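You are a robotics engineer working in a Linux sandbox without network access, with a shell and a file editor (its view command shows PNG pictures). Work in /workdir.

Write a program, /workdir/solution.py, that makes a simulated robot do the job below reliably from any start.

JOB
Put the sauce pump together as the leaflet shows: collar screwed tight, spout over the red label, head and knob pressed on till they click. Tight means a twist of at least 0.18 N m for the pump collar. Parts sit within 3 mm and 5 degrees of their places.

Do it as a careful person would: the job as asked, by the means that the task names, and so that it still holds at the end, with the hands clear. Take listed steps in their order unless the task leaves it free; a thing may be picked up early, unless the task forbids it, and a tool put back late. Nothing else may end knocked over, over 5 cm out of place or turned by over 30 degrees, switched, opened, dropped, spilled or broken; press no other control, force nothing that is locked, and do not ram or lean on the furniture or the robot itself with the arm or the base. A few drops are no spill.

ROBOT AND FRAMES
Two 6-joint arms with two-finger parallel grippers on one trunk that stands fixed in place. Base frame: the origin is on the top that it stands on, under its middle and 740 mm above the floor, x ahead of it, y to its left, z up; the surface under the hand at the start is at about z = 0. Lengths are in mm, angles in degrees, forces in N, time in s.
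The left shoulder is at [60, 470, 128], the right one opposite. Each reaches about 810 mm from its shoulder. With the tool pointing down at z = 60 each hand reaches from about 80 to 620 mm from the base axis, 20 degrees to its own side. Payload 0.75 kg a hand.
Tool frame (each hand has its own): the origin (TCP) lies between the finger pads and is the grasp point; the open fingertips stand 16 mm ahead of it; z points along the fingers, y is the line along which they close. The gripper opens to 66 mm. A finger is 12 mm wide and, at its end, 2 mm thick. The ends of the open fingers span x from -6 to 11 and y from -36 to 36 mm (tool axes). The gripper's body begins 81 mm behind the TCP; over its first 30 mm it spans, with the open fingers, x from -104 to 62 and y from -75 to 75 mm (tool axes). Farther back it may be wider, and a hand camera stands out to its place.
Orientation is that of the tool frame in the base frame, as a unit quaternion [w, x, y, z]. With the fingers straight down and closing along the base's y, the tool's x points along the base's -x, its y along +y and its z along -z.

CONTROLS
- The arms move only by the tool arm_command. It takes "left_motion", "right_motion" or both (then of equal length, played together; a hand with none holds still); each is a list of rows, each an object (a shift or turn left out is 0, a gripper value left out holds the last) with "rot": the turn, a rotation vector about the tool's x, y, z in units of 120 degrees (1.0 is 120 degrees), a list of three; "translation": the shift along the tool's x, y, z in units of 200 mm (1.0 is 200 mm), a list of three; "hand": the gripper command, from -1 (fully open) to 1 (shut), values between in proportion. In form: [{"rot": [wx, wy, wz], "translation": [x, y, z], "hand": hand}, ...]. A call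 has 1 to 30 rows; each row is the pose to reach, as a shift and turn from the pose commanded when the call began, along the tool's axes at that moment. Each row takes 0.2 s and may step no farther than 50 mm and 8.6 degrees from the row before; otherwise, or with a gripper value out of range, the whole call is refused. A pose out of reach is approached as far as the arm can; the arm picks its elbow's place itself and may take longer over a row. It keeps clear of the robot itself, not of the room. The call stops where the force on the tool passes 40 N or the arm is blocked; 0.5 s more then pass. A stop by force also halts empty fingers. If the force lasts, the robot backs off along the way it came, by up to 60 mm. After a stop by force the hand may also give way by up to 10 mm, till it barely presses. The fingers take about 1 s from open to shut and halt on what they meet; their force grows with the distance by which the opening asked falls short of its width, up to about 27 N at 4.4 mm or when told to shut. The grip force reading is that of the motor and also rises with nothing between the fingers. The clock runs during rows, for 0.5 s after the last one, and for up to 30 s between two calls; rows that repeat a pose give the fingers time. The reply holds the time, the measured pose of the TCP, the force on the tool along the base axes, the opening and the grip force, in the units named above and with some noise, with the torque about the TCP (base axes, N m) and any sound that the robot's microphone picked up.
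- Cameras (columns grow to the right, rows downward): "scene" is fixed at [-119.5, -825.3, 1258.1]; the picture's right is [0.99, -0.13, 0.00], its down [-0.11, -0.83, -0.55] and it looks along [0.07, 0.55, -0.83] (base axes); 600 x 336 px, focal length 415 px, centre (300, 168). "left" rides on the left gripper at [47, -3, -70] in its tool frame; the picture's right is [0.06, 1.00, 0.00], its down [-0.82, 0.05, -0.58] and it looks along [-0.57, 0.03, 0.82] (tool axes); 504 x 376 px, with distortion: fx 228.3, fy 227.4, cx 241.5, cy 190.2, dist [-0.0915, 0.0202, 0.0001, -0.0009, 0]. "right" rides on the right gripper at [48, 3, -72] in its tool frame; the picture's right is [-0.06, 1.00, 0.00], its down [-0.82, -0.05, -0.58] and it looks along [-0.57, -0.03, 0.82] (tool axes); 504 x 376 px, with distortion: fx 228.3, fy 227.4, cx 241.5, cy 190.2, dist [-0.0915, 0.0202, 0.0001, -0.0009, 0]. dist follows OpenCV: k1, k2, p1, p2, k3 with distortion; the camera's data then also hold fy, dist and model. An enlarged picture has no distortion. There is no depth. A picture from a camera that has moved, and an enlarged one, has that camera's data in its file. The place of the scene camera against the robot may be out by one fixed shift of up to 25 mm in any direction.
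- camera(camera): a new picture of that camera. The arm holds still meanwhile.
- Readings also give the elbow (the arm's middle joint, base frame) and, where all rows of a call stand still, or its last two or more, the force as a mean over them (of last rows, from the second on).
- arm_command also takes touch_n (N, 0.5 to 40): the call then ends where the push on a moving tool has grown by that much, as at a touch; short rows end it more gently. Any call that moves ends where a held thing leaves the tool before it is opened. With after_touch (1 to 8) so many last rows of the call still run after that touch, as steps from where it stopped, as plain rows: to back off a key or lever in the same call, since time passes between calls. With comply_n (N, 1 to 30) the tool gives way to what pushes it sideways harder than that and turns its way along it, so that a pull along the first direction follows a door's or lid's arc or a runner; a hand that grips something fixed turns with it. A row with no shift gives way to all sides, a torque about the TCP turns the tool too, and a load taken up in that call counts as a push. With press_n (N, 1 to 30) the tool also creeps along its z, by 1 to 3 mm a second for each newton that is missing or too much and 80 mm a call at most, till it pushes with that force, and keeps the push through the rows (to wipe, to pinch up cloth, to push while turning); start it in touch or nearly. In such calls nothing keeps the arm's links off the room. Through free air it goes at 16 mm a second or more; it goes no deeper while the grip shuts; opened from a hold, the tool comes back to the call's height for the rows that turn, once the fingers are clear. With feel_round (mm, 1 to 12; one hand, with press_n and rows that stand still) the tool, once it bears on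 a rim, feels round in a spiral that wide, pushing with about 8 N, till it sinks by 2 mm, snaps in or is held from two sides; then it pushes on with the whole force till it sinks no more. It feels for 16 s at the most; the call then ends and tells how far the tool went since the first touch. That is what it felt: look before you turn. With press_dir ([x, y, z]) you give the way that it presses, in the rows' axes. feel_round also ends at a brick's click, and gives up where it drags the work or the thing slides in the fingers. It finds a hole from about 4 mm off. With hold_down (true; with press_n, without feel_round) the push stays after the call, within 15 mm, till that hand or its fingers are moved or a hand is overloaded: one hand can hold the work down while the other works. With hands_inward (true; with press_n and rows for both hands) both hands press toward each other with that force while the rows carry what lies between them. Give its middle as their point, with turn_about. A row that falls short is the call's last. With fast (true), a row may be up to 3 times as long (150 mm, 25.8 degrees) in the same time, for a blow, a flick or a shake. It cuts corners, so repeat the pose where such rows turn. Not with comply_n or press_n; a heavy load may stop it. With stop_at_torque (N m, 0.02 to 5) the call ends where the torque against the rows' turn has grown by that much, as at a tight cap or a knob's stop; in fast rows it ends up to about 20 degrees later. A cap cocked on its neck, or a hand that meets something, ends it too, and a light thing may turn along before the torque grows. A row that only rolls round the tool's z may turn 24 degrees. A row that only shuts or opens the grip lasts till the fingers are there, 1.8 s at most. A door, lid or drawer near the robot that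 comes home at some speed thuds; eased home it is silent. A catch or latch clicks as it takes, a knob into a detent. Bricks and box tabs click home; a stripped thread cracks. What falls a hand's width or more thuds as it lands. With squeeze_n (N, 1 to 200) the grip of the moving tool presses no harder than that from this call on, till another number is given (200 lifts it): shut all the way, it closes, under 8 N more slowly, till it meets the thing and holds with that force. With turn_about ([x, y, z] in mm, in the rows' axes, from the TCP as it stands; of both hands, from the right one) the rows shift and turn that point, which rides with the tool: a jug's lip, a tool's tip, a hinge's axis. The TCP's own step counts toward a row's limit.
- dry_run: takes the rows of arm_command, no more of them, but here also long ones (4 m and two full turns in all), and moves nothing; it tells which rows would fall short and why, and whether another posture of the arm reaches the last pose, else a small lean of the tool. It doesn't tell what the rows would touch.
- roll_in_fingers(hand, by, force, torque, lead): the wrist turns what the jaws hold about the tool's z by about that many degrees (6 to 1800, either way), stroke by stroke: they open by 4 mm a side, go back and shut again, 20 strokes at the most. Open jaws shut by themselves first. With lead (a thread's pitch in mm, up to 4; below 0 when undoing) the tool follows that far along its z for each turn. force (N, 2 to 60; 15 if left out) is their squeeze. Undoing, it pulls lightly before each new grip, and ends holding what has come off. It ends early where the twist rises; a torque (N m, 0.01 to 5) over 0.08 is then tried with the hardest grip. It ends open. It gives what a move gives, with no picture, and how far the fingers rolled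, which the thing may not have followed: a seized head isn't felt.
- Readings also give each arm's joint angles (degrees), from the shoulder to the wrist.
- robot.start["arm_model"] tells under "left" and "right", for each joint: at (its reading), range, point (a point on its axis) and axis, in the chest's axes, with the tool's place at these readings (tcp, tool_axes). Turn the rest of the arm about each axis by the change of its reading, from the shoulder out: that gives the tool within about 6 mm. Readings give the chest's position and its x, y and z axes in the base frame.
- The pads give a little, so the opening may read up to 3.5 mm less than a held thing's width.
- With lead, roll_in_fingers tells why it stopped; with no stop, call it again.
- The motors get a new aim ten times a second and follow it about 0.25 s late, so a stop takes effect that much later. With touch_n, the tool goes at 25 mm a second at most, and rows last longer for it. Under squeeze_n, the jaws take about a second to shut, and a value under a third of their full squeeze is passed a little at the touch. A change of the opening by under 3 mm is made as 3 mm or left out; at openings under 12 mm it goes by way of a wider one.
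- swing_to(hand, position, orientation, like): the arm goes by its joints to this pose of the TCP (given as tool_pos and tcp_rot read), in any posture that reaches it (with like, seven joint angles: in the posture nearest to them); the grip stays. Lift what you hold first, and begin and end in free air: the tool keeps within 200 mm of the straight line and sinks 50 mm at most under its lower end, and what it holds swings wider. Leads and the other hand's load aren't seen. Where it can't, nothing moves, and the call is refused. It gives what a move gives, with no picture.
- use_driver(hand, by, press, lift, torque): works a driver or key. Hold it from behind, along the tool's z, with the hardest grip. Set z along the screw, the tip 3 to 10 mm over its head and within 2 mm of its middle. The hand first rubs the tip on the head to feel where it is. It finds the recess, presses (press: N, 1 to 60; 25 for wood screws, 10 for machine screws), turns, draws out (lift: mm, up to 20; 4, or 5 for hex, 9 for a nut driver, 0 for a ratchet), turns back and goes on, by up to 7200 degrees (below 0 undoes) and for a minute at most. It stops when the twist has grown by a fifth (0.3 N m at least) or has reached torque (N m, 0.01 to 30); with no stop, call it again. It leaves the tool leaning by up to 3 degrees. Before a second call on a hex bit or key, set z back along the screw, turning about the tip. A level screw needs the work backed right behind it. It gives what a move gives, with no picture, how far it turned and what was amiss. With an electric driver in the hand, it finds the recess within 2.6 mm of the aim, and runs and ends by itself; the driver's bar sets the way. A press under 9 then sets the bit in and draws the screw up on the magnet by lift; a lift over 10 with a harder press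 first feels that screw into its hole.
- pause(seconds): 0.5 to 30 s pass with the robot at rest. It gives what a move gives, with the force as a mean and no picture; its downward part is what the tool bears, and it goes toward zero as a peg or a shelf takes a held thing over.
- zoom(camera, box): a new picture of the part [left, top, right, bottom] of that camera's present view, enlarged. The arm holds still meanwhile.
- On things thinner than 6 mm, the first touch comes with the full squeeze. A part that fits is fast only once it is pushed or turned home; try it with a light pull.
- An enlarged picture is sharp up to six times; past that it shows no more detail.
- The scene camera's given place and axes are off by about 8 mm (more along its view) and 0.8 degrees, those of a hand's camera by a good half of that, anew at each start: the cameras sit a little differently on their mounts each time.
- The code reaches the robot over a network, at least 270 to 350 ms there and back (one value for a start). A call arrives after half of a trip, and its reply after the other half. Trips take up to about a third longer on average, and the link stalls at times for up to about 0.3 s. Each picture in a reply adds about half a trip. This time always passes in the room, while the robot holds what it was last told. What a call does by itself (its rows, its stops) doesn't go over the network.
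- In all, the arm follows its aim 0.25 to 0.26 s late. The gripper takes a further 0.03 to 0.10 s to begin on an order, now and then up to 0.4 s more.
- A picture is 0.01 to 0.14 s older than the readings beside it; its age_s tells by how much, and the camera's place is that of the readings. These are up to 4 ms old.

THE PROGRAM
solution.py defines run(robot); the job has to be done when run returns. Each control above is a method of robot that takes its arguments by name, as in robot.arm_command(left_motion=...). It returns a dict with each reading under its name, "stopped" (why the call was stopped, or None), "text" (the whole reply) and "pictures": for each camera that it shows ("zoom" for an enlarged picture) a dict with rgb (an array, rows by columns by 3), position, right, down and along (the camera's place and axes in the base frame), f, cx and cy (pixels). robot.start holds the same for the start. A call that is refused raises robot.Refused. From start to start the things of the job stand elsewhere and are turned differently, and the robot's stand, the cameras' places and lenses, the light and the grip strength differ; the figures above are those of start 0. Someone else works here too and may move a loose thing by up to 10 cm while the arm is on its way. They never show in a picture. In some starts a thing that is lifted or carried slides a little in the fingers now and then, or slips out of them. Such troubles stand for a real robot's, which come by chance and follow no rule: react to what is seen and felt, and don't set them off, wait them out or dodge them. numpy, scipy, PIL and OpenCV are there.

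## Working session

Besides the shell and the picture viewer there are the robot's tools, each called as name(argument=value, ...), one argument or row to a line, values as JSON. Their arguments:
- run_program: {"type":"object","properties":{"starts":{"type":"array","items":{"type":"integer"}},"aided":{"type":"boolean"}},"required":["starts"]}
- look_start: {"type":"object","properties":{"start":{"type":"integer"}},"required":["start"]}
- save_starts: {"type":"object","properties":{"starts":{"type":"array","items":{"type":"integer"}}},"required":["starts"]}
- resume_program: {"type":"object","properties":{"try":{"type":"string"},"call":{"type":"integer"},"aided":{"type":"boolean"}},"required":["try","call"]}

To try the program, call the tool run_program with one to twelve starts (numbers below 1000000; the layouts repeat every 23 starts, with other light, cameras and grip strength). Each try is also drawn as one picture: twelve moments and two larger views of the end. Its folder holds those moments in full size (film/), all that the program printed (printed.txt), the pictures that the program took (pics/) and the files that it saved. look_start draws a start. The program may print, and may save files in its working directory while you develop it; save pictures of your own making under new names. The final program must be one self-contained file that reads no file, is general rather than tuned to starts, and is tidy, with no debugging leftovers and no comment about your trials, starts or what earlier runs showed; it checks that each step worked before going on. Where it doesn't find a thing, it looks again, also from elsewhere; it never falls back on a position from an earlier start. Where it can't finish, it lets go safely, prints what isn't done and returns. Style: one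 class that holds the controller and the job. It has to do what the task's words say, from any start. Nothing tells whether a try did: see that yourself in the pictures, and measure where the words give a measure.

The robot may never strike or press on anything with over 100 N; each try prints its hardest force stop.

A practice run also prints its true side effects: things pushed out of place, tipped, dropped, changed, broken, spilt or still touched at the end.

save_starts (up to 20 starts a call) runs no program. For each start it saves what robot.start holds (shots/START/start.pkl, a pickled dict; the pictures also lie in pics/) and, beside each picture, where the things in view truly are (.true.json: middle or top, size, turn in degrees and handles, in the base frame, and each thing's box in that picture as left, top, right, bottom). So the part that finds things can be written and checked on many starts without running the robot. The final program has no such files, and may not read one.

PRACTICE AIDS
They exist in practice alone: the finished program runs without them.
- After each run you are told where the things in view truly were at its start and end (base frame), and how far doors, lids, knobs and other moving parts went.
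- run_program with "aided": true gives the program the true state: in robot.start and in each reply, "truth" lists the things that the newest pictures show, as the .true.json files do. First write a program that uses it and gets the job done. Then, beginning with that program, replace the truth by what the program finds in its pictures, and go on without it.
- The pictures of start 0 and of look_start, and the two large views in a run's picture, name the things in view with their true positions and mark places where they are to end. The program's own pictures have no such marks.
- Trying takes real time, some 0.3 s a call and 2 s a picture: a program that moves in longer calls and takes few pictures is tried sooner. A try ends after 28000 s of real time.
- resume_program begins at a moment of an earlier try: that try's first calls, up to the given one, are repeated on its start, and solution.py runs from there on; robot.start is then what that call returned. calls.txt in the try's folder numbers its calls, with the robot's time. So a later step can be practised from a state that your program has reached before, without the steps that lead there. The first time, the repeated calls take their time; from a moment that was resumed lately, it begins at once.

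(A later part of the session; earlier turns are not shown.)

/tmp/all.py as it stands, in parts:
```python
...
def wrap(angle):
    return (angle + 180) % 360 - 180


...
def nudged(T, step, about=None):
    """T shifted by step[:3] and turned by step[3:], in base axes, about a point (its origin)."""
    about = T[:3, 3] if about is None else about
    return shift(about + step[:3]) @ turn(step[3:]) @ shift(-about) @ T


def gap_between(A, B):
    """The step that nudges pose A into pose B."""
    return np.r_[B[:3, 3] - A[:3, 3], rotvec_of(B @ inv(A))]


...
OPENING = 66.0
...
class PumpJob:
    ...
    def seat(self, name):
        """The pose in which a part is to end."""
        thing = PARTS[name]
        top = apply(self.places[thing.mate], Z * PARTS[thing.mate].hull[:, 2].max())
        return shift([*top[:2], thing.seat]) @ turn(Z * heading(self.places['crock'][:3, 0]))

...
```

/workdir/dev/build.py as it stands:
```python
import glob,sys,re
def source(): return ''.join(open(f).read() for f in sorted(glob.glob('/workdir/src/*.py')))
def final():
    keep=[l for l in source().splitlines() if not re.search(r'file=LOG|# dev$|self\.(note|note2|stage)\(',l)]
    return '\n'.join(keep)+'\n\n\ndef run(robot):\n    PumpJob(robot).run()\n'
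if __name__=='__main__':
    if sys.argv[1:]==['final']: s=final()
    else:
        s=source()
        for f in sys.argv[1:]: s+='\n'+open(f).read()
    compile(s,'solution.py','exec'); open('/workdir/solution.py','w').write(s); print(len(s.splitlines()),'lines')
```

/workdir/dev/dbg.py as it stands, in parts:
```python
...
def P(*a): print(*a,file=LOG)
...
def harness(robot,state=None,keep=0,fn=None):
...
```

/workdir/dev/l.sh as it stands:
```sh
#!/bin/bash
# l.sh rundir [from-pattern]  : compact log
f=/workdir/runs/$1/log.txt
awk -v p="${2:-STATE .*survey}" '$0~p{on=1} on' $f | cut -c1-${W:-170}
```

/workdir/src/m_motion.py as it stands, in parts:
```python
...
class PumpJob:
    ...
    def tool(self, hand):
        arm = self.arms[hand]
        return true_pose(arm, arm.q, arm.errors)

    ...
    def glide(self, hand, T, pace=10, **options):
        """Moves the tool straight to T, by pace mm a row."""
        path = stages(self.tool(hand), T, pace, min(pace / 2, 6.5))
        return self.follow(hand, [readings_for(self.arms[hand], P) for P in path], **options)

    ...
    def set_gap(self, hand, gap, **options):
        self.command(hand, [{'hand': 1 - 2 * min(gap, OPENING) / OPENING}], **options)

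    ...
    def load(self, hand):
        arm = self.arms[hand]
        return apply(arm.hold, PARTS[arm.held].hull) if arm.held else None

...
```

```bash
cd /workdir && W=170 dev/l.sh 039_start104 "^screw" | head -80
```

```text
screw right -315 0.0
  fit 514 collar right 0.62/0.62 246 moved [ 0.7  0.4 -0.2  0.   0.  -0. ] tilt 0.0 vs truth [ 3.4 -2.5  0.4] 0
  steer right 1.2 [1.5, 1.5, 1.0]
  st a-45 45 519 lag [ 0.3 -0.7  3.6  0.  -0.   0.4] F [1.6, 7.9, 7.2] M [-0.55, 0.1, 0.11] gap 51.3  []
  st a-90 90 520 lag [ 0.1 -0.7  3.5  0.1 -0.1  0.2] F [2.3, 8.5, 7.8] M [-0.49, 0.11, -0.05] gap 51.3  []
  st a-135 135 521 lag [ 0.  -0.4  3.5  0.3  0.1  0.2] F [-2.0, -4.2, 0.1] M [0.08, 0.02, -0.03] gap 51.3  []
  st a-180 180 522 lag [-0.1  0.   3.4  0.4 -0.2  0.3] F [1.6, 5.8, 3.5] M [-0.18, 0.16, 0.06] gap 51.3  []
  st a-225 225 523 lag [ 0.3  0.   3.7  0.2 -0.3  0.2] F [1.5, 10.4, 7.8] M [-0.83, 0.07, 0.07] gap 51.3  []
  st a-270 270 524 lag [ 0.3  0.1  3.8  0.2 -0.3  0.3] F [2.3, 10.7, 8.2] M [-0.8, 0.37, 0.05] gap 51.3  []
  st a-315 315 525 lag [ 0.1 -0.3  3.9  0.4 -0.1  0.2] F [-0.6, -1.4, 0.1] M [-0.12, 0.15, 0.02] gap 51.3  []
  steer right 1.2 [1.9, 1.6, 2.8, 0.6]
  st a-45 360 533 lag [-0.   0.3  2.2 -0.1 -0.2 -0.1] F [0.7, 4.7, 3.0] M [-0.03, 0.01, -0.03] gap 53.0  []
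  st a-90 405 534 lag [-0.5  0.5  2.2  0.1  0.   0.1] F [0.0, 2.2, 3.2] M [-0.18, -0.02, 0.05] gap 53.0  []
  st a-135 450 535 lag [-0.7  0.5  2.5  0.1  0.1  0.1] F [-2.6, -9.9, 0.9] M [0.12, -0.05, 0.1] gap 53.0  []
  st a-180 495 536 lag [-0.9  1.2  2.4  0.3 -0.1  0.2] F [-1.0, -4.3, -0.7] M [-0.03, 0.0, 0.08] gap 53.0  []
  st a-225 540 537 lag [-0.8  1.4  2.5  0.2 -0.2  0.1] F [1.9, 9.5, 7.2] M [-0.54, 0.04, 0.07] gap 53.0  []
  st a-270 585 538 lag [-0.4  0.9  2.3  0.4 -0.1  0.1] F [0.0, -0.1, 0.1] M [-0.02, 0.18, 0.03] gap 53.0  []
  st a-315 630 539 lag [ 0.1 -0.3  2.6  0.1 -0.1 -0.1] F [-2.2, -6.6, -0.3] M [0.04, -0.03, 0.09] gap 53.0  []
  steer right 1.2 [1.5, 1.8, 1.4, 1.1]
  st a-45 675 547 lag [-0.8 -0.8  4.7  0.3 -0.3  0.4] F [-0.8, -2.5, -0.1] M [-0.02, -0.22, -0.02] gap 51.3  []
  st a-90 720 548 lag [-0.7  0.2  4.8  0.1 -0.1  0.3] F [-1.2, -3.0, 0.0] M [0.12, -0.26, 0.01] gap 51.3  []
  st a-135 765 549 lag [-0.3  0.5  4.9  0.6 -0.1  0.3] F [0.8, 3.6, 1.7] M [-0.09, 0.15, 0.09] gap 51.3  []
  st a-180 810 550 lag [ 0.1  0.5  5.   0.5 -0.4  0.2] F [0.3, 6.0, 4.6] M [-0.34, -0.35, 0.07] gap 51.3  []
  st a-225 855 551 lag [ 0.5 -0.1  5.2  0.3 -0.5  0.3] F [2.2, 8.6, 7.1] M [-0.58, -0.09, 0.12] gap 51.3  []
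  st a-270 900 552 lag [ 0.4 -0.7  5.1  0.4 -0.4  0.1] F [-2.1, -7.0, 0.4] M [0.04, 0.1, 0.07] gap 51.3  []
  st a-315 945 553 lag [ 0.1 -0.8  4.7  0.2 -0.3  0.3] F [0.5, 4.4, 4.5] M [-0.41, 0.26, -0.03] gap 51.3  []
  steer right 1.2 [1.7, 1.1]
  st a-45 989 559 lag [-1.4  0.   3.1  0.1 -0.   0.2] F [-0.8, -1.8, 0.9] M [-0.05, -0.17, -0.07] gap 53.0  []
  st a-90 1034 560 lag [-1.4  0.5  3.1  0.3 -0.   0.2] F [1.8, 6.5, 4.0] M [-0.1, 0.02, -0.03] gap 53.0  []
  st a-135 1079 561 lag [-0.8  0.8  3.5  0.6 -0.1  0.3] F [-1.1, -2.5, -0.4] M [0.26, -0.22, 0.13] gap 53.0  []
  st a-180 1124 562 lag [-1.   0.   3.   0.3 -0.3  1. ] F [2.6, 4.7, 2.8] M [-0.18, 0.09, 0.42] gap 51.3  []
  st a-225 1169 563 lag [-1.2  0.   2.7  0.3 -0.3  0.9] F [0.6, 3.9, -0.2] M [0.08, 0.1, 0.33] gap 51.3  []
  st a-270 1214 564 lag [-2.4 -1.   2.5  0.3 -0.3  1.3] F [-1.3, -5.0, -0.2] M [0.08, -0.27, 0.39] gap 51.3  []
  st a-315 1259 565 lag [-3.  -2.   2.9 -0.1 -0.1  1.1] F [-1.8, -9.3, -0.4] M [0.02, -0.09, 0.37] gap 51.3  []
  steer right 1.2 [3.6, 1.5, 0.9]
stopped stopped in row 3 (right hand): the torque grew by the amount asked; the commanded pose is now the measured one
  st a-45 1303 572 lag [ 2.  -2.1  2.1  0.3 -0.3 33.5] F [-1.4, 2.1, 1.1] M [-0.14, 0.01, -0.48] gap 51.3 stopped in row 3 (right hand): the torque grew by the amount ask
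  fit 579 lid right 0.07/0.07 245 moved [ -1.5 -10.9  -0.8  -0.2   0.   -4.7] tilt 0.2 vs truth [ 5.  -9.4 -1.3] 0
TROUBLE the lid is not where it was 
cpu 163 mem 436
STATE 579_trouble call 579
  fit 584 board scene 0.72/0.72 469 moved [-0.   0.1 -0.  -0.  -0.   0. ] tilt 0.0 vs truth [ 5.8 -2.6 -0. ] 0
  fit 585 mat scene 0.89/0.89 294 moved [-0.1 -0.3  0.1  0.  -0.2  0. ] tilt 0.2
  fit 586 lid scene 0.12/0.12 360 moved [18.2  5.1 -0.  -0.  -0.  -5.4] tilt 0.0 vs truth [24.6  6.6 -0.5] 0
  fit 587 lid scene 0.16/0.16 346 moved [-25.8   6.7   0.    0.   -0.   -6.8] tilt 0.0 vs truth [-19.3 -56.8  -0.5] 0
  fit 588 lid scene 0.16/0.16 181 moved [-154.7  -66.1    0.1   -0.1   -0.1   -0.2] tilt 0.1 vs truth [-148.2    0.4   -0.4] 0
  fit 589 lid scene 0.23/0.23 203 moved [-154.1  125.3    0.1   -0.    -0.    -0.2] tilt 0.0 vs truth [-212.7  126.8   -0.4] 0
  fit 590 lid scene 0.15/0.15 368 moved [38.6  5.7 -0.  -0.  -0.  -6.3] tilt 0.0 vs truth [-20.  -57.8  -0.5] 0
  fit 591 lid scene 0.33/0.33 230 moved [-146.3   67.8    0.1    0.    -0.1   -0.4] tilt 0.1 vs truth [-204.9  134.3   -0.4] 0
  fit 592 lid scene 0.16/0.16 348 moved [14.1 18.2 -0.   0.   0.  -2.2] tilt 0.0 vs truth [85.5 19.7 -0.5] 0
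  fit 593 lid scene 0.11/0.11 339 moved [-24.2   9.4   0.    0.    0.    1.4] tilt 0.0 vs truth [ 47.3 -54.1  -0.5] 0
  fit 594 lid scene 0.17/0.17 344 moved [-14.9 -12.9   0.   -0.    0.   -2.3] tilt 0.0 vs truth [56.5 53.6 -0.5] 0
  fit 599 lid right 0.16/0.16 221 moved [ 19.9 -13.    0.8  -0.4   0.4  -0.8] tilt 0.5 vs truth [ 26.3 -11.5   0.3] 0
TROUBLE the lid is not where it was 
cpu 167 mem 436
STATE 599_trouble call 599
  fit 604 board scene 0.72/0.72 469 moved [ 0.   0.1 -0.  -0.  -0.   0. ] tilt 0.0 vs truth [ 5.8 -2.6 -0. ] 0
  fit 605 mat scene 0.89/0.89 294 moved [-0.1 -0.4 -0.   0.  -0.2  0. ] tilt 0.2
  fit 606 lid scene 0.13/0.13 357 moved [19.   0.9 -0.  -0.   0.   2.4] tilt 0.0 vs truth [25.4  2.4 -0.5] 0
  fit 607 lid scene 0.16/0.16 346 moved [-25.9   6.3   0.    0.   -0.   -6.6] tilt 0.0 vs truth [-19.4 -57.1  -0.5] 0
  fit 608 lid scene 0.60/0.60 65 moved [-207.2   63.7    0.1    0.    -0.1   -0.6] tilt 0.1 vs truth [-200.8  130.3   -0.4] 0
MOVED lid [-207.19  128.75    0.      0.     -0.     -0.59]
  fit 614 lid left 0.46/0.46 178 moved [-25.2  -2.2   1.6   0.1  -0.8   0.5] tilt 0.8 vs truth [-226.   128.1    1.1] 0
  fit 615 collar left 0.14/0.00 306 moved [ 0.6 -1.   8.9 -3.9  2.2  0. ] tilt 4.5 vs truth [-225.6  127.     8.9] 0
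inspect collar [ 0.1 -1.9  8.9] 4.5
TROUBLE the collar is not to be seen on the piston 
cpu 170 mem 436
STATE 615_trouble call 615
  fit 621 board scene 0.72/0.72 469 moved [-0.   0.1 -0.  -0.  -0.   0. ] tilt 0.0 vs truth [ 5.8 -2.6 -0. ] 0
  fit 622 mat scene 0.89/0.89 294 moved [-0.1 -0.3  0.   0.  -0.2  0. ] tilt 0.2
  fit 623 lid scene 0.40/0.40 382 moved [16.9 10.4 -0.  -0.  -0.  -0.2] tilt 0.0 vs truth [-209.3  138.5   -0.5] 0
  fit 624 lid scene 0.21/0.21 384 moved [15.3 59.6 -0.  -0.  -0.   3.6] tilt 0.0 vs truth [-210.9  122.7   -0.5] 0
  fit 625 lid scene 0.40/0.40 382 moved [ 16.9 -54.6  -0.    0.   -0.   -0.2] tilt 0.0 vs truth [-209.3  138.5   -0.5] 0
  fit 626 lid scene 0.31/0.31 364 moved [81.9 10.5 -0.1  0.1 -0.1 -0.3] tilt 0.1 vs truth [-209.3  138.6   -0.6] 0
  fit 627 lid scene 0.33/0.33 174 moved [-97.6  31.7   0.1   0.   -0.1  -0.4] tilt 0.1 vs truth [-388.8   94.8   -0.4] 0
  fit 628 lid scene 0.31/0.31 365 moved [ 81.8 -54.5  -0.1   0.1  -0.1  -0.3] tilt 0.1 vs truth [-209.3  138.5   -0.6] 0
  fit 629 lid scene 0.32/0.32 352 moved [-43.9   6.1   0.    0.   -0.   -0.3] tilt 0.0 vs truth [-205.1  134.2   -0.5] 0
  fit 630 lid scene 0.24/0.24 367 moved [-23.3  49.6   0.    0.    0.   -0.9] tilt 0.0 vs truth [-184.5  112.7   -0.5] 0
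  fit 631 lid scene 0.35/0.35 352 moved [-47.9 -54.5   0.    0.1  -0.1  -0.3] tilt 0.1 vs truth [-209.1  138.6   -0.5] 0
  fit 650 collar scene 0.20/0.20 153 moved [-2.5 -0.6  0.1  0.  -0.   0. ] tilt 0.0 vs truth [-121.8  -22.  -128.9] 0
```

```bash
cd /workdir && for d in runs/03[4589]_*; do echo $d $(grep -E "^  st a-" $d/log.txt | tail -3 | sed -E 's/.*st (a\S+ \S+).*lag \[(.*)\] F \[(.*)\] M \[(.*)\] gap (\S+) (.{0,12}).*/| \1 M \4 \6/' ) ; done | cut -c1-220
```

```text
runs/034_start48
runs/034_start49
runs/034_start51 | a-90 1034 M -0.26, -0.07, 0.02 [] | a-135 1079 M -0.4, 0.13, -0.01 [] | a-180 1124 M 0.03, -0.06, -0.47 stopped in r
runs/034_start53 | a-90 1034 M 0.38, -0.02, -0.05 [] | a-135 1079 M 0.23, -0.12, 0.1 [] | a-180 1124 M -0.03, -0.13, -0.43 stopped in r
runs/034_start54 | a-90 1034 M -0.47, 0.42, -0.01 [] | a-135 1079 M -0.06, 0.05, 0.14 [] | a-180 1124 M -0.03, -0.15, -0.5 stopped in r
runs/034_start55 | a-90 1034 M 0.05, 0.07, 0.08 [] | a-135 1079 M -0.1, -0.34, -0.05 [] | a-180 1124 M 0.04, -0.1, -0.55 stopped in r
runs/034_start69 | a-90 1035 M -0.07, 0.18, 0.06 [] | a-135 1080 M -0.14, 0.17, 0.07 [] | a-180 1125 M 0.08, -0.07, -0.47 stopped in r
runs/035_start56 | a-90 1034 M 0.31, 0.0, 0.13 [] | a-135 1079 M -0.02, 0.3, 0.13 [] | a-180 1124 M -0.03, 0.14, -0.53 stopped in r
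runs/035_start57 | a-135 1079 M 0.06, 0.05, -0.04 [] | a-180 1124 M -0.12, -0.02, -0.28 stopped in r | a-45 1149 M -0.27, 0.08, -0.55 stopped in r
runs/035_start61 | a-90 1034 M 0.16, -0.07, 0.06 [] | a-135 1079 M -0.04, -0.28, 0.01 [] | a-180 1124 M 0.05, -0.01, -0.47 stopped in r
runs/035_start62 | a-90 1033 M 0.29, -0.24, 0.07 [] | a-135 1078 M -0.06, -0.15, 0.07 [] | a-180 1123 M -0.16, 0.0, -0.62 stopped in r
runs/035_start63 | a-90 1034 M -0.27, -0.09, -0.01 [] | a-135 1079 M 0.08, -0.25, 0.11 [] | a-180 1124 M 0.01, -0.05, -0.4 stopped in r
runs/035_start64 | a-90 1035 M -0.16, 0.15, 0.17 [] | a-135 1080 M 0.08, -0.27, 0.06 [] | a-180 1125 M 0.01, 0.14, -0.58 stopped in r
runs/035_start65 | a-90 1034 M 0.0, 0.0, 0.02 [] | a-135 1079 M 0.02, 0.14, 0.11 [] | a-180 1124 M 0.03, 0.31, -0.51 stopped in r
runs/035_start66
runs/035_start71 | a-135 1079 M 0.09, -0.2, -0.02 [] | a-180 1124 M -0.07, -0.26, -0.34 stopped in r | a-45 1137 M 0.07, -0.15, -0.29 stopped in r
runs/035_start72
runs/038_start70 | a-90 1035 M 0.09, -0.15, -0.02 [] | a-135 1080 M -0.25, 0.22, 0.01 [] | a-180 1125 M 0.16, 0.03, -0.52 stopped in r
runs/038_start79 | a-90 1035 M 0.13, 0.02, -0.05 [] | a-135 1080 M -0.08, 0.21, 0.12 [] | a-180 1125 M -0.06, 0.4, -0.48 stopped in r
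runs/038_start80 | a-90 1035 M -0.21, -0.04, 0.0 [] | a-135 1080 M -0.08, 0.16, 0.09 [] | a-180 1125 M -0.16, 0.02, -0.38 stopped in r
runs/038_start83 | a-135 1079 M -0.09, 0.29, 0.01 [] | a-180 1124 M -0.36, 0.29, -0.36 stopped in r | a-45 1134 M -0.1, -0.09, -0.44 stopped in r
runs/038_start86
runs/038_start87 | a-90 1034 M -0.17, -0.05, 0.06 [] | a-135 1079 M 0.04, -0.32, 0.04 [] | a-180 1124 M 0.01, -0.12, -0.49 stopped in r
runs/038_start89 | a-135 1080 M 0.16, 0.17, 0.04 [] | a-180 1125 M -0.01, 0.02, -0.33 stopped in r | a-45 1136 M -0.15, -0.05, -0.34 stopped in r
runs/038_start90 | a-90 1034 M -0.15, 0.17, 0.16 [] | a-135 1079 M -0.06, 0.13, 0.08 [] | a-180 1124 M -0.01, -0.25, -0.46 stopped in r
runs/038_start91 | a-90 1034 M -0.55, 0.16, -0.01 [] | a-135 1079 M -0.2, -0.07, 0.15 [] | a-180 1124 M 0.06, -0.04, -0.48 stopped in r
runs/038_start95
runs/039_start100 | a-135 1079 M -0.23, -0.04, -0.03 [] | a-180 1124 M -0.12, 0.11, -0.34 stopped in r | a-45 1149 M 0.13, 0.17, -0.43 stopped in r
runs/039_start104 | a-270 1214 M 0.08, -0.27, 0.39 [] | a-315 1259 M 0.02, -0.09, 0.37 [] | a-45 1303 M -0.14, 0.01, -0.48 stopped in r
runs/039_start105 | a-135 1079 M -0.36, 0.23, -0.04 [] | a-180 1124 M -0.02, 0.15, -0.17 stopped in r | a-45 1135 M 0.1, 0.02, -0.23 stopped in r
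runs/039_start86 | a-135 1080 M 0.05, -0.29, 0.01 [] | a-180 1125 M 0.17, -0.39, -0.33 stopped in r | a-45 1137 M 0.02, -0.3, -0.53 stopped in r
runs/039_start92 | a-90 1035 M -0.18, 0.01, 0.0 [] | a-135 1080 M 0.06, -0.27, 0.11 [] | a-180 1125 M 0.08, -0.16, -0.45 stopped in r
runs/039_start94 | a-90 1035 M -0.11, 0.02, 0.14 [] | a-135 1080 M -0.31, -0.09, 0.13 [] | a-180 1125 M -0.32, -0.38, -0.42 stopped in r
runs/039_start95 | a-90 1034 M 0.17, -0.16, -0.09 [] | a-135 1079 M 0.2, -0.31, 0.05 [] | a-180 1124 M 0.02, -0.03, -0.51 stopped in r
runs/039_start96 | a-90 1034 M 0.32, 0.13, 0.01 [] | a-135 1079 M -0.34, 0.02, -0.01 [] | a-180 1124 M 0.14, 0.14, -0.59 stopped in r
runs/039_start97 | a-135 1079 M -0.07, 0.02, 0.16 [] | a-180 1124 M 0.0, 0.16, -0.31 stopped in r | a-45 1141 M 0.22, 0.18, -0.4 stopped in r
runs/039_start99 | a-90 1034 M -0.3, 0.17, -0.01 [] | a-135 1079 M 0.14, -0.21, 0.1 [] | a-180 1124 M 0.22, 0.19, -0.5 stopped in r
```

```bash
cd /workdir && ls runs/039_start104/*.pkl runs/039_start105/*.pkl | xargs -n1 basename | tr '\n' ' '; grep -E "^  st a-" runs/039_start105/log.txt | tail -6 | cut -c1-330; sed -n '555,563p' runs/039_start104/calls.txt | cut -c1-200; python3 - <<'E'
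import pickle
d,truth,n=pickle.load(open('/workdir/runs/039_start104/state_579_trouble.pkl','rb'))
print(truth['pump collar']); print(truth['sauce crock']); print(d['reply']['text'][:1500])
E
```

```text
state_1013_clear_away.pkl state_126_survey.pkl state_168_lid.pkl state_220_cylinder.pkl state_326_ball.pkl state_393_spring.pkl state_445_piston.pkl state_579_trouble.pkl state_599_trouble.pkl state_615_trouble.pkl state_734_trouble.pkl state_786_trouble.pkl state_843_trouble.pkl state_933_trouble.pkl state_996_trouble.pkl state_130_survey.pkl state_170_lid.pkl state_221_cylinder.pkl state_331_ball.pkl state_389_spring.pkl state_435_piston.pkl state_562_collar.pkl state_650_ring.pkl state_737_head.pkl state_755_trouble.pkl state_860_knob.pkl state_862_clear_away.pkl   st a-315 945 537 lag [-0.6  0.3  3.5 -0.4  0.3  0.3] F [-1.2, 3.5, 0.6] M [-0.19, 0.13, -0.03] gap 52.4  []
  st a-45 989 544 lag [ 1.4  0.7  2.8 -0.1 -0.1  0.4] F [-1.7, 3.9, -0.4] M [-0.2, 0.06, 0.01] gap 52.4  []
  st a-90 1034 545 lag [ 2.2 -0.2  2.8 -0.5 -0.2  0.2] F [2.4, -4.7, 4.2] M [0.03, 0.09, -0.04] gap 52.4  []
  st a-135 1079 546 lag [ 1.6 -1.3  2.9 -0.6 -0.2  0.1] F [1.1, -3.2, 1.4] M [-0.36, 0.23, -0.04] gap 52.4  []
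  st a-180 1124 547 lag [ 3.   0.3  2.8 -0.7  0.1 34.7] F [-1.1, 5.7, 0.0] M [-0.02, 0.15, -0.17] gap 52.1 stopped in row 4 (left hand): the torque grew by the amount asked; the commanded pose is now the measured one []
  st a-45 1135 553 lag [-0.1  1.   1.1 -0.2  0.1 38.9] F [1.0, -0.5, 0.0] M [0.1, 0.02, -0.23] gap 52.1 stopped in row 3 (left hand): the torque grew by the amount asked; the commanded pose is now the measured one []
555 1211.8 s arm_command
556 1217.1 s arm_command
557 1222.2 s arm_command
558 1224.0 s arm_command
559 1228.1 s arm_command
560 1232.2 s arm_command
561 1235.4 s arm_command
562 1239.1 s arm_command
563 1243.1 s arm_command
{'name': 'pump collar', 'centre': [182.0, 4.0, 142.0], 'size': [54.0, 54.0, 26.0], 'yaw': -102.0, 'tilt': 0, 'foot_top_z': [129.0, 155.0]}
{'name': 'sauce crock', 'centre': [182.0, 4.0, 60.0], 'size': [150.0, 112.0, 120.0], 'yaw': -90.0, 'tilt': 0, 'foot_top_z': [0.0, 120.0]}
clock: 1290.4
left_tool_pos: [297.2, 470.9, 324.7]
left_tcp_rot: [-0.009, -0.003, 1.0, 0.002]
left_ft_force: [0.3, -0.1, 0.4]
left_mean force: [-0.53, 0.35, -0.03]
left_wrist_torque: [0.0, 0.02, -0.02]
left_finger_gap: 66.0
left_gripper_force: 0.1
left_joint angles: [0.0, -19.5, 0.0, 91.3, -0.3, 109.3, 0.2]
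left_elbow: [16.0, 469.9, 431.1]
right_tool_pos: [210.4, 1.6, 213.2]
right_tcp_rot: [-0.048, 0.959, -0.225, -0.164]
right_ft_force: [-0.7, -1.4, -0.6]
right_mean force: [-0.63, -1.82, -1.14]
right_wrist_torque: [0.01, 0.05, 0.02]
right_finger_gap: 66.0
right_gripper_force: 0.1
right_joint angles: [64.5, 26.6, 0.0, 57.3, 19.6, 94.3, -87.3]
right_elbow: [141.2, -300.9, 370.0]
right joints allow a turn about the tool's z of: [260.0, -80.0]
chest position: [0.2, 0.0, 128.1]
chest axes: [[1.0, 0.0, 0.0], [0.0, 1.0, 0.0], [0.0, 0.0, 1.0]]
```

```bash
cd /workdir && cat src/e_arm.py | sed -n 1,142p
```

```text
# ---------------------------------------------------------------- the arm

UPPER_ARM, FOREARM, WRIST = np.array([59.55, 0, 300]), 300.0, 200.0
LOWEST = np.array([-172, -100, 8, -172, 12, -172])
HIGHEST = np.array([172, 67, 170, 172, 122, 172])
FINGERS_DOWN = np.diag([-1.0, 1, -1, 1])
OPENING = 66.0
PAD = np.array([3.5, 0, 9])
# How far each joint's aim must lead it: by friction, by friction per N m and by give per N m.
FRICTION = np.array([0.30, 0.26, 0.26, 0.10, 0.12, 0.27])
LOAD_FRICTION = np.array([0, 0.062, 0.062, 0.05, 0.05, 0])
GIVE = np.array([0, 0.2, 0.18, 0.7, 0.7, 0.7])
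# The likely size of the arm's errors: joint zeros, bending per N m, its foot and its tool.
ARM_ERRORS = np.r_[2, 1, 1, 4, 3, 3, 0, 0.08, 0.1, 0.5, 0.5, 0, [1.5] * 3, [0.2] * 3, [2] * 3, [1] * 3]


def small_pose(step):
    return shift(step[:3]) @ turn(step[3:])


def link_poses(arm, q):
    """The poses of waist, upper arm, forearm, its roll, wrist and tool at joint angles q."""
    links = [(arm.shoulder, Z * arm.side), (0 * Z, Y), (UPPER_ARM, Y),
             (Z * FOREARM, Z * arm.side), (0 * Z, Y), (Z * WRIST, Z * arm.side)]
    return list(itertools.accumulate((small_pose(np.r_[offset, axis * angle])
                                      for (offset, axis), angle in zip(links, q)), np.matmul))


def joints_for(arm, T):
    """The joint angles, elbow up, that put the tool at T. An arm too short ends up stretched."""
    wrist = apply(T, -Z * WRIST) - arm.shoulder
    upper, crank = norm(UPPER_ARM), np.degrees(np.arctan2(UPPER_ARM[0], UPPER_ARM[2]))
    bend = np.arccos(np.clip((wrist @ wrist - upper ** 2 - FOREARM ** 2) / (2 * upper * FOREARM), -1, 1))
    rise = np.arctan2(norm(wrist[:2]), wrist[2]) - np.arctan2(FOREARM * np.sin(bend),
                                                              upper + FOREARM * np.cos(bend))
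    waist, rise, bend = heading(wrist), np.degrees(rise), np.degrees(bend)
    M = inv(turn(Z * waist) @ turn(Y * (rise + bend))) @ T
    roll, pitch, spin = heading(M[:2, 2]), angle_between(Z, M[:3, 2]), heading([-M[2, 0], M[2, 1]])
    return np.array([arm.side * waist, rise - crank, bend + crank, arm.side * roll, pitch, arm.side * spin])


def joint_loads(arm, q):
    """The torque of the arm's weight on each joint, in N m."""
    links = link_poses(arm, q)
    weights = [(1, 7.8, apply(links[1], UPPER_ARM / 2)), (2, 6.9, apply(links[2], Z * FOREARM / 2)),
               (5, 6.9, apply(links[5], [-15, 0, -110]))]
    axes = [links[k][:3, 1] if k in (1, 2, 4) else links[k][:3, 2] * arm.side for k in range(6)]
    moments = [sum(weight * (middle - links[k][:3, 3]) for link, weight, middle in weights if link >= k)
               for k in range(6)]
    return np.array([m[0] * a[1] - m[1] * a[0] for m, a in zip(moments, axes)]) / 1000


def friction_at(arm, q):
    return FRICTION + LOAD_FRICTION * np.abs(joint_loads(arm, q))


def true_pose(arm, q, errors):
    """Where the tool truly is when the joints read q."""
    tool = link_poses(arm, q + errors[:6] + errors[6:12] * joint_loads(arm, q))[-1]
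    return nudged(tool, errors[12:18], arm.shoulder) @ small_pose(errors[18:])


def readings_for(arm, T):
    """What the joints read when the tool is truly at T."""
    flange = nudged(T @ inv(small_pose(arm.errors[18:])), -arm.errors[12:18], arm.shoulder)
    q = joints_for(arm, flange) - arm.errors[:6]
    return q - arm.errors[6:12] * joint_loads(arm, q)


def joint_margin(q):
    """The degrees left to the nearest end of a joint's useful range; a straight elbow counts."""
    return min((q - LOWEST).min(), (HIGHEST - q).min(), q[2] - 24)


def tool_pose(point, facing, lean=0, roll=0):
    """The tool at a point, its fingers leaning from straight down toward the heading it faces."""
    return shift(point) @ turn(Z * facing) @ turn(-Y * lean) @ FINGERS_DOWN @ turn(Z * roll)


@functools.lru_cache(maxsize=None)
def grip_pose(azimuth, lean, height, shallow):
    """The tool's pose, in a part's axes, with its pads on the part's axis at a height."""
    return tool_pose(Z * height, azimuth, lean) @ shift(-PAD - Z * shallow)


def finger_corners(side, gap):
    tip = itertools.product((-1.3, 8.7), (0, 1.9), [16])
    root = itertools.product((-23.5, 20.3), (6.2, 30.3), [-45])
    return np.array([(x, side * (y + gap / 2), z) for x, y, z in (*tip, *root)])


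def fingers(gap):
    return [block(finger_corners(side, gap)) for side in (-1, 1)]


@functools.lru_cache
def hand_balls(gap):
    """Rows of middle and radius of balls, in tool axes, that together stand for the hand."""
    balls = [(52, 0, -76, 17), (-78, 0, -112, 31), (-45, 0, -120, 20)]
    balls += [(0, 0, z, 38) for z in (-130, -165, -200)]
    balls += [(x, y, -98, 17) for x in (-9, 9) for y in range(-60, 61, 20)]
    for side in (-1, 1):
        tip, root = np.split(finger_corners(side, gap), 2)
        for share in np.linspace(0, 0.85, 14):
            ring = tip + share * (root - tip)
            balls += [(*p, 0) for p in np.linspace(ring[:2], ring[2:], 3 + int(3 * share)).reshape(-1, 3)]
        balls += [(x, side * (gap / 2 + 16), z, 13) for x in (-12, 12) for z in (-48, -70)]
    return np.array(balls, float)


def arm_balls(arm, q):
    links = link_poses(arm, q)
    fore = [(*apply(links[2], Z * FOREARM * share), 34) for share in np.linspace(0, 0.88, 7)]
    upper = [(*apply(links[1], UPPER_ARM * share), 34) for share in (0.5, 0.75)]
    return np.array(fore + upper)


def moved_balls(T, balls):
    return np.c_[apply(T, balls[:, :3]), balls[:, 3]]


def apart(balls, others):
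    return (cdist(balls[:, :3], others[:, :3]) - balls[:, 3:] - others[:, 3]).min()


def distances(points, obstacles, enough):
    """How far each point is from the nearest of the (shape, pose) obstacles, up to enough."""
    least = np.array(np.broadcast_to(enough, len(points)), float)
    for shape, T in obstacles:
        local = apply(inv(T), points)
        for piece in shape:
            near = norm(local - piece.middle, axis=1) - piece.radius < least
            if near.any():
                least[near] = np.minimum(least[near], distance_to(piece, local[near]))
    return least


def clearance(balls, obstacles, enough):
    """The least distance from the balls to the table top and the obstacles, up to enough."""
    points, radii = balls[:, :3], balls[:, 3]
    return (distances(points, obstacles, np.minimum(points[:, 2], enough + radii)) - radii).min()
```

```bash
cd /workdir && cat > tmp/xs.py <<'E'
def expt(J):
    hand=HAND; arm=J.arms[hand]; arm.aim=None
    axis=J.seat('collar')[:3,3]; T0=J.tool(hand); a=[0]
    def step(d,down):
        a[0]+=d
        T=nudged(T0,np.r_[0,0,-down,0,0,-a[0]],axis)
        J.glide(hand,T,3,touching=True)
        r=J.reply; t=J.robot.truth; lag=gap_between(T,J.tool(hand))
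        P('a',a[0],'down',down,'lag',lag.round(1),'Mz',r[hand+'_wrist_torque'][2],'Fz',r[hand+'_ft_force'][2],'gap',r[hand+'_finger_gap'],'collar',t['pump collar']['yaw'],t['pump collar']['foot_top_z'][0],'lid',t['crock lid']['yaw'],'crock',t['sauce crock']['yaw'],t['sauce crock']['centre'][:2],'rel',wrap(t['pump collar']['yaw']-t['crock lid']['yaw']),r['stopped'] or '',re.findall('heard.*',r['text']))
    step(0,3)
    for k in range(18): step(2,3)
    for k in range(8): step(-2,3)
    for k in range(8): step(2,3)
    for d in (6,9,12,15): step(0,d)
    for k in range(12): step(2,15)
    for k in range(10): step(-2,15)
    J.set_gap(hand,OPENING); step(0,0)
def run(robot): harness(robot,state=STATE,keep=0,fn=expt)
E
printf "HAND='right'; STATE='/workdir/runs/039_start104/state_445_piston.pkl'\n" > tmp/xp.py; python3 dev/build.py dev/dbg.py tmp/xp.py tmp/xs.py
```

```text
2213 lines
```

resume_program(
  try="039_start104",
  call=561,
  aided=true,
)

```text
start 104: the program ran to its end; ended at 1364 s after 63 calls; force stops 0; side effects: none; picture: runs/040_start104/film.png
truly, at the start (base frame, mm): sauce crock middle [185.0, 7.0, 60.0], turned 45.0 degrees; crock lid middle [-132.0, -192.0, 23.0], turned 10.0 degrees; pump cylinder middle [364.0, 10.0, 17.0], turned -133.0 degrees; valve ball middle [360.0, 157.0, 16.0], turned -148.0 degrees; pump spring middle [375.0, 318.0, 31.0], turned -34.0 degrees; pump piston middle [63.0, 108.0, 43.0], turned -158.0 degrees; portion ring middle [239.0, 143.0, 15.0], turned 43.0 degrees; pump collar middle [117.0, -321.0, 13.0], turned 27.0 degrees; spout head middle [346.0, 190.0, 28.0], turned 43.0 degrees; pump knob middle [272.0, -155.0, 9.0], turned -118.0 degrees; glass cloth middle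 [397.0, 453.0, 24.0], its own corners [[373.0, 357.0, 13.0], [314.0, 478.0, 1.0], [407.0, 472.0, 58.0], [549.0, 420.0, 2.0]], 25% lying open; blue peg board middle [284.0, 186.0, 27.0], turned 43.0 degrees
truly, at the end (base frame, mm): sauce crock middle [185.0, 6.0, 60.0], turned 44.0 degrees; crock lid middle [185.0, 6.0, 127.0], turned 45.0 degrees; pump cylinder middle [185.0, 7.0, 87.0], turned 28.0 degrees; valve ball middle [185.0, 7.0, 42.0], turned -86.0 degrees; pump spring middle [186.0, 7.0, 90.0], turned 155.0 degrees; pump piston middle [185.0, 7.0, 158.0], turned 64.0 degrees; portion ring middle [239.0, 143.0, 15.0], turned 43.0 degrees; pump collar middle [185.0, 6.0, 142.0], turned 32.0 degrees; spout head middle [346.0, 191.0, 28.0], turned 45.0 degrees; pump knob middle [272.0, -155.0, 9.0], turned -118.0 degrees; blue peg board middle [284.0, 186.0, 27.0], turned 43.0 degrees; glass cloth middle [397.0, 453.0, 24.0], its own corners [[373.0, 357.0, 13.0], [314.0, 478.0, 1.0], [407.0, 472.0, 58.0], [549.0, 420.0, 2.0]], 25% lying open; blue lid board middle [-125.0, -233.0, 8.0], turned 10.0 degrees
```

```bash
cd /workdir; cut -c1-200 runs/040_start104/log.txt
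```

```text
a 0 down 3 lag [-0.  -0.1  3.   0.4 -0.1 -0.1] Mz 0.04 Fz 2.4 gap 53.0 collar 60.0 129.0 lid 44.0 crock 45.0 [185.0, 7.0] rel 16.0  []
a 2 down 3 lag [ 0.  -0.1  3.   0.1  0.  -0.2] Mz 0.01 Fz 2.9 gap 53.0 collar 58.0 129.0 lid 44.0 crock 45.0 [185.0, 7.0] rel 14.0  []
a 4 down 3 lag [ 0.1 -0.   3.   0.2 -0.1 -0.1] Mz -0.05 Fz 8.7 gap 53.0 collar 56.0 129.0 lid 44.0 crock 45.0 [185.0, 7.0] rel 12.0  []
a 6 down 3 lag [ 0.  -0.1  3.   0.4 -0.2  0.2] Mz 0.09 Fz 0.2 gap 53.0 collar 55.0 129.0 lid 44.0 crock 45.0 [185.0, 7.0] rel 11.0  []
a 8 down 3 lag [-0.  -0.1  3.1  0.4 -0.1 -0.1] Mz -0.05 Fz 4.2 gap 53.0 collar 52.0 129.0 lid 44.0 crock 45.0 [185.0, 7.0] rel 8.0  []
a 10 down 3 lag [ 0.  -0.   3.1  0.3 -0.1  0. ] Mz 0.1 Fz 0.0 gap 53.0 collar 51.0 129.0 lid 44.0 crock 45.0 [185.0, 7.0] rel 7.0  []
a 12 down 3 lag [ 0.1 -0.1  3.   0.2 -0.1 -0.2] Mz -0.04 Fz 1.1 gap 53.0 collar 48.0 129.0 lid 44.0 crock 45.0 [185.0, 7.0] rel 4.0  []
a 14 down 3 lag [ 0.1 -0.   3.   0.2 -0.1  0.1] Mz 0.09 Fz 3.6 gap 53.0 collar 47.0 129.0 lid 44.0 crock 45.0 [185.0, 7.0] rel 3.0  []
a 16 down 3 lag [ 0.1 -0.   2.9  0.4 -0.1 -0.2] Mz -0.05 Fz 0.8 gap 53.0 collar 44.0 129.0 lid 44.0 crock 45.0 [185.0, 7.0] rel 0.0  []
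a 18 down 3 lag [ 0.2 -0.1  2.9  0.2 -0.1  0. ] Mz 0.1 Fz 4.2 gap 53.0 collar 43.0 129.0 lid 44.0 crock 45.0 [185.0, 7.0] rel -1.0  []
a 20 down 3 lag [ 0.1  0.   2.9  0.2 -0.1  0.3] Mz 0.13 Fz 4.4 gap 53.0 collar 41.0 129.0 lid 44.0 crock 45.0 [185.0, 7.0] rel -3.0  []
a 22 down 3 lag [ 0.2 -0.   2.9  0.2 -0.2  0.4] Mz 0.13 Fz 4.3 gap 53.0 collar 39.0 129.0 lid 44.0 crock 45.0 [185.0, 7.0] rel -5.0  []
a 24 down 3 lag [ 0.2  0.1  2.9  0.2 -0.2  0.5] Mz 0.35 Fz 1.1 gap 53.0 collar 37.0 129.0 lid 44.0 crock 45.0 [185.0, 7.0] rel -7.0  []
a 26 down 3 lag [ 0.1  0.   2.9  0.2 -0.2  0.8] Mz 0.37 Fz 4.4 gap 53.0 collar 35.0 129.0 lid 44.0 crock 45.0 [185.0, 7.0] rel -9.0  []
a 28 down 3 lag [ 0.2  0.3  2.7  0.3 -0.1  0.8] Mz 0.34 Fz 3.0 gap 53.0 collar 35.0 129.0 lid 44.0 crock 45.0 [185.0, 7.0] rel -9.0  []
a 30 down 3 lag [ 0.2  0.4  2.5  0.3 -0.3  0.9] Mz 0.32 Fz 3.2 gap 52.7 collar 35.0 129.0 lid 44.0 crock 45.0 [185.0, 7.0] rel -9.0  []
a 32 down 3 lag [ 0.1  0.2  2.3  0.2 -0.2  0.7] Mz 0.3 Fz 0.8 gap 52.7 collar 34.0 129.0 lid 44.0 crock 45.0 [185.0, 7.0] rel -10.0  []
a 34 down 3 lag [-0.   0.1  2.2  0.1 -0.   0.7] Mz 0.25 Fz 0.8 gap 52.4 collar 34.0 129.0 lid 44.0 crock 45.0 [185.0, 7.0] rel -10.0  []
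a 36 down 3 lag [ 0.   0.2  2.   0.1 -0.2  0.7] Mz 0.34 Fz 1.6 gap 52.4 collar 34.0 129.0 lid 44.0 crock 45.0 [185.0, 7.0] rel -10.0  []
a 34 down 3 lag [ 0.2 -0.2  1.9  0.1 -0.  -0.4] Mz -0.18 Fz -0.1 gap 52.4 collar 35.0 129.0 lid 45.0 crock 45.0 [185.0, 7.0] rel -10.0  []
a 32 down 3 lag [ 0.2 -0.2  2.  -0.  -0.  -0.7] Mz -0.45 Fz -0.2 gap 52.4 collar 37.0 129.0 lid 45.0 crock 45.0 [185.0, 7.0] rel -8.0  []
a 30 down 3 lag [ 0.2 -0.2  1.9 -0.  -0.  -0.7] Mz -0.16 Fz 0.8 gap 52.4 collar 39.0 129.0 lid 45.0 crock 45.0 [185.0, 7.0] rel -6.0  []
a 28 down 3 lag [ 0.1 -0.2  1.9 -0.  -0.  -0.6] Mz -0.2 Fz 1.6 gap 52.4 collar 41.0 129.0 lid 45.0 crock 45.0 [185.0, 7.0] rel -4.0  []
a 26 down 3 lag [ 0.1 -0.3  1.9  0.1  0.  -0.4] Mz -0.15 Fz 1.4 gap 52.4 collar 43.0 129.0 lid 45.0 crock 45.0 [185.0, 7.0] rel -2.0  []
a 24 down 3 lag [ 0.1 -0.3  1.9  0.1  0.  -0.3] Mz -0.02 Fz 1.3 gap 52.4 collar 45.0 129.0 lid 45.0 crock 45.0 [185.0, 7.0] rel 0.0  []
a 22 down 3 lag [ 0.1 -0.5  2.   0.1  0.  -0.1] Mz 0.0 Fz 3.7 gap 52.4 collar 47.0 129.0 lid 45.0 crock 45.0 [185.0, 7.0] rel 2.0  []
a 20 down 3 lag [ 0.  -0.6  2.   0.1  0.1  0. ] Mz 0.02 Fz -0.1 gap 52.4 collar 50.0 129.0 lid 45.0 crock 45.0 [185.0, 7.0] rel 5.0  []
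a 22 down 3 lag [-0.  -0.5  2.  -0.   0.   0.1] Mz 0.13 Fz 2.3 gap 52.4 collar 48.0 129.0 lid 45.0 crock 45.0 [185.0, 7.0] rel 3.0  []
a 24 down 3 lag [ 0.1 -0.5  2.  -0.1  0.   0.1] Mz 0.11 Fz 0.2 gap 52.4 collar 46.0 129.0 lid 45.0 crock 45.0 [185.0, 7.0] rel 1.0  []
a 26 down 3 lag [ 0.  -0.4  2.  -0.1  0.1  0.2] Mz 0.11 Fz 2.5 gap 52.4 collar 44.0 129.0 lid 45.0 crock 45.0 [185.0, 7.0] rel -1.0  []
a 28 down 3 lag [-0.  -0.5  1.9  0.2 -0.1  0.3] Mz 0.08 Fz 0.2 gap 52.4 collar 42.0 129.0 lid 45.0 crock 45.0 [185.0, 7.0] rel -3.0  []
a 30 down 3 lag [-0.  -0.7  2.  -0.1  0.1  0.1] Mz 0.2 Fz 0.4 gap 52.4 collar 40.0 129.0 lid 45.0 crock 45.0 [185.0, 7.0] rel -5.0  []
a 32 down 3 lag [ 0.2 -0.5  1.8 -0.  -0.   0.2] Mz 0.1 Fz -0.7 gap 52.0 collar 39.0 129.0 lid 45.0 crock 45.0 [185.0, 7.0] rel -6.0  []
a 34 down 3 lag [ 0.1 -0.6  1.6 -0.1  0.1  0.3] Mz 0.14 Fz -0.3 gap 51.7 collar 39.0 129.0 lid 45.0 crock 45.0 [185.0, 7.0] rel -6.0  []
a 36 down 3 lag [ 0.2 -0.4  1.5  0.1 -0.2  0.5] Mz 0.31 Fz -0.4 gap 51.3 collar 37.0 129.0 lid 45.0 crock 45.0 [185.0, 7.0] rel -8.0  []
a 36 down 6 lag [ 0.2 -0.6  4.5  0.4 -0.3  0.3] Mz 0.15 Fz -0.4 gap 51.3 collar 37.0 129.0 lid 45.0 crock 45.0 [185.0, 7.0] rel -8.0  []
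a 36 down 9 lag [ 0.3 -0.6  7.5  0.5 -0.2  0.3] Mz 0.13 Fz 2.0 gap 51.3 collar 37.0 129.0 lid 45.0 crock 45.0 [185.0, 7.0] rel -8.0  []
a 36 down 12 lag [ 0.3 -0.6 10.5  0.8 -0.3  0.2] Mz 0.08 Fz 10.0 gap 51.3 collar 37.0 129.0 lid 44.0 crock 45.0 [185.0, 7.0] rel -7.0  []
a 36 down 15 lag [ 0.3 -0.6 13.5  1.  -0.3  0.2] Mz 0.08 Fz 8.8 gap 51.3 collar 37.0 129.0 lid 44.0 crock 45.0 [185.0, 7.0] rel -7.0  []
a 38 down 15 lag [ 0.6  0.2 13.3  1.1 -0.4  0.8] Mz 0.39 Fz 7.1 gap 51.3 collar 37.0 129.0 lid 44.0 crock 45.0 [185.0, 7.0] rel -7.0  []
a 40 down 15 lag [ 0.7  0.2 13.1  1.2 -0.4  0.8] Mz 0.44 Fz 10.3 gap 51.3 collar 36.0 129.0 lid 44.0 crock 45.0 [185.0, 7.0] rel -8.0  []
a 42 down 15 lag [ 0.8  0.4 12.9  1.3 -0.6  0.9] Mz 0.3 Fz 9.2 gap 51.3 collar 35.0 129.0 lid 44.0 crock 45.0 [185.0, 7.0] rel -9.0  []
a 44 down 15 lag [ 0.6  0.6 12.8  1.3 -0.6  1.2] Mz 0.55 Fz 8.7 gap 51.3 collar 34.0 129.0 lid 44.0 crock 45.0 [185.0, 7.0] rel -10.0  []
a 46 down 15 lag [ 0.7  0.7 12.6  1.2 -0.5  1.5] Mz 0.73 Fz 10.8 gap 51.3 collar 33.0 129.0 lid 44.0 crock 45.0 [185.0, 7.0] rel -11.0  []
a 48 down 15 lag [ 0.7  0.8 12.4  1.3 -0.6  1.6] Mz 0.75 Fz 10.9 gap 51.3 collar 32.0 129.0 lid 44.0 crock 45.0 [185.0, 7.0] rel -12.0  []
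a 50 down 15 lag [ 0.9  0.8 11.6  1.2 -0.6  1.2] Mz 0.52 Fz 8.3 gap 51.7 collar 31.0 129.0 lid 44.0 crock 44.0 [185.0, 7.0] rel -13.0  []
a 52 down 15 lag [ 1.2  0.9 11.2  1.2 -0.6  1.3] Mz 0.62 Fz 8.0 gap 52.0 collar 31.0 129.0 lid 44.0 crock 44.0 [185.0, 7.0] rel -13.0  []
a 54 down 15 lag [ 1.5  1.3 10.9  1.2 -0.7  1.2] Mz 0.54 Fz 7.3 gap 52.4 collar 31.0 129.0 lid 44.0 crock 44.0 [185.0, 7.0] rel -13.0  []
a 56 down 15 lag [ 2.4  1.7 10.4  1.2 -0.8  1.2] Mz 0.56 Fz 10.9 gap 52.4 collar 31.0 129.0 lid 44.0 crock 44.0 [185.0, 7.0] rel -13.0  []
a 58 down 15 lag [ 2.8  1.8 10.   1.4 -0.9  1.5] Mz 0.59 Fz 7.6 gap 52.7 collar 30.0 129.0 lid 44.0 crock 44.0 [185.0, 7.0] rel -14.0  []
a 60 down 15 lag [ 3.1  1.5  9.8  1.3 -0.9  1.5] Mz 0.62 Fz 10.2 gap 52.7 collar 29.0 129.0 lid 43.0 crock 44.0 [185.0, 7.0] rel -14.0  []
a 58 down 15 lag [ 3.2  1.5  9.7  1.3 -0.4 -0.2] Mz 0.04 Fz 4.3 gap 52.7 collar 29.0 129.0 lid 43.0 crock 44.0 [185.0, 7.0] rel -14.0  []
a 56 down 15 lag [ 3.6  1.7  9.5  1.4 -0.5 -0.8] Mz -0.3 Fz 1.9 gap 52.4 collar 30.0 129.0 lid 43.0 crock 44.0 [185.0, 7.0] rel -13.0  []
a 54 down 15 lag [ 3.5  1.6  9.3  1.3 -0.4 -1. ] Mz -0.35 Fz 2.4 gap 52.4 collar 30.0 129.0 lid 44.0 crock 44.0 [185.0, 7.0] rel -14.0  []
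a 52 down 15 lag [ 3.6  2.   8.9  1.4 -0.2 -0.9] Mz -0.12 Fz 10.5 gap 52.0 collar 30.0 129.0 lid 44.0 crock 44.0 [185.0, 7.0] rel -14.0  []
a 50 down 15 lag [ 3.4  2.   8.5  1.5 -0.4 -0.6] Mz -0.11 Fz 2.2 gap 51.7 collar 30.0 129.0 lid 44.0 crock 44.0 [185.0, 7.0] rel -14.0  []
a 48 down 15 lag [ 3.   1.8  8.3  1.3 -0.3 -0.9] Mz -0.22 Fz 7.5 gap 51.3 collar 30.0 129.0 lid 44.0 crock 44.0 [185.0, 7.0] rel -14.0  []
a 46 down 15 lag [ 2.6  1.4  8.3  1.4 -0.3 -1.2] Mz -0.44 Fz 8.1 gap 51.3 collar 31.0 129.0 lid 44.0 crock 44.0 [185.0, 7.0] rel -13.0  []
a 44 down 15 lag [ 2.3  1.1  8.   0.9 -0.1 -1.2] Mz -0.46 Fz 6.7 gap 51.3 collar 31.0 129.0 lid 44.0 crock 44.0 [185.0, 7.0] rel -13.0  []
a 42 down 15 lag [ 2.5  1.5  7.8  1.1 -0.3 -1.3] Mz -0.51 Fz 7.1 gap 51.3 collar 32.0 129.0 lid 44.0 crock 44.0 [185.0, 7.0] rel -12.0  []
a 40 down 15 lag [ 2.5  1.3  7.5  1.2 -0.1 -1.2] Mz -0.56 Fz 3.3 gap 51.3 collar 32.0 129.0 lid 45.0 crock 44.0 [185.0, 6.0] rel -13.0  []
a 40 down 0 lag [ 2.6 -0.6 -3.1 -0.4  0.1 -0.2] Mz 0.0 Fz 2.0 gap 66.0 collar 32.0 129.0 lid 45.0 crock 44.0 [185.0, 6.0] rel -13.0  []
END
```

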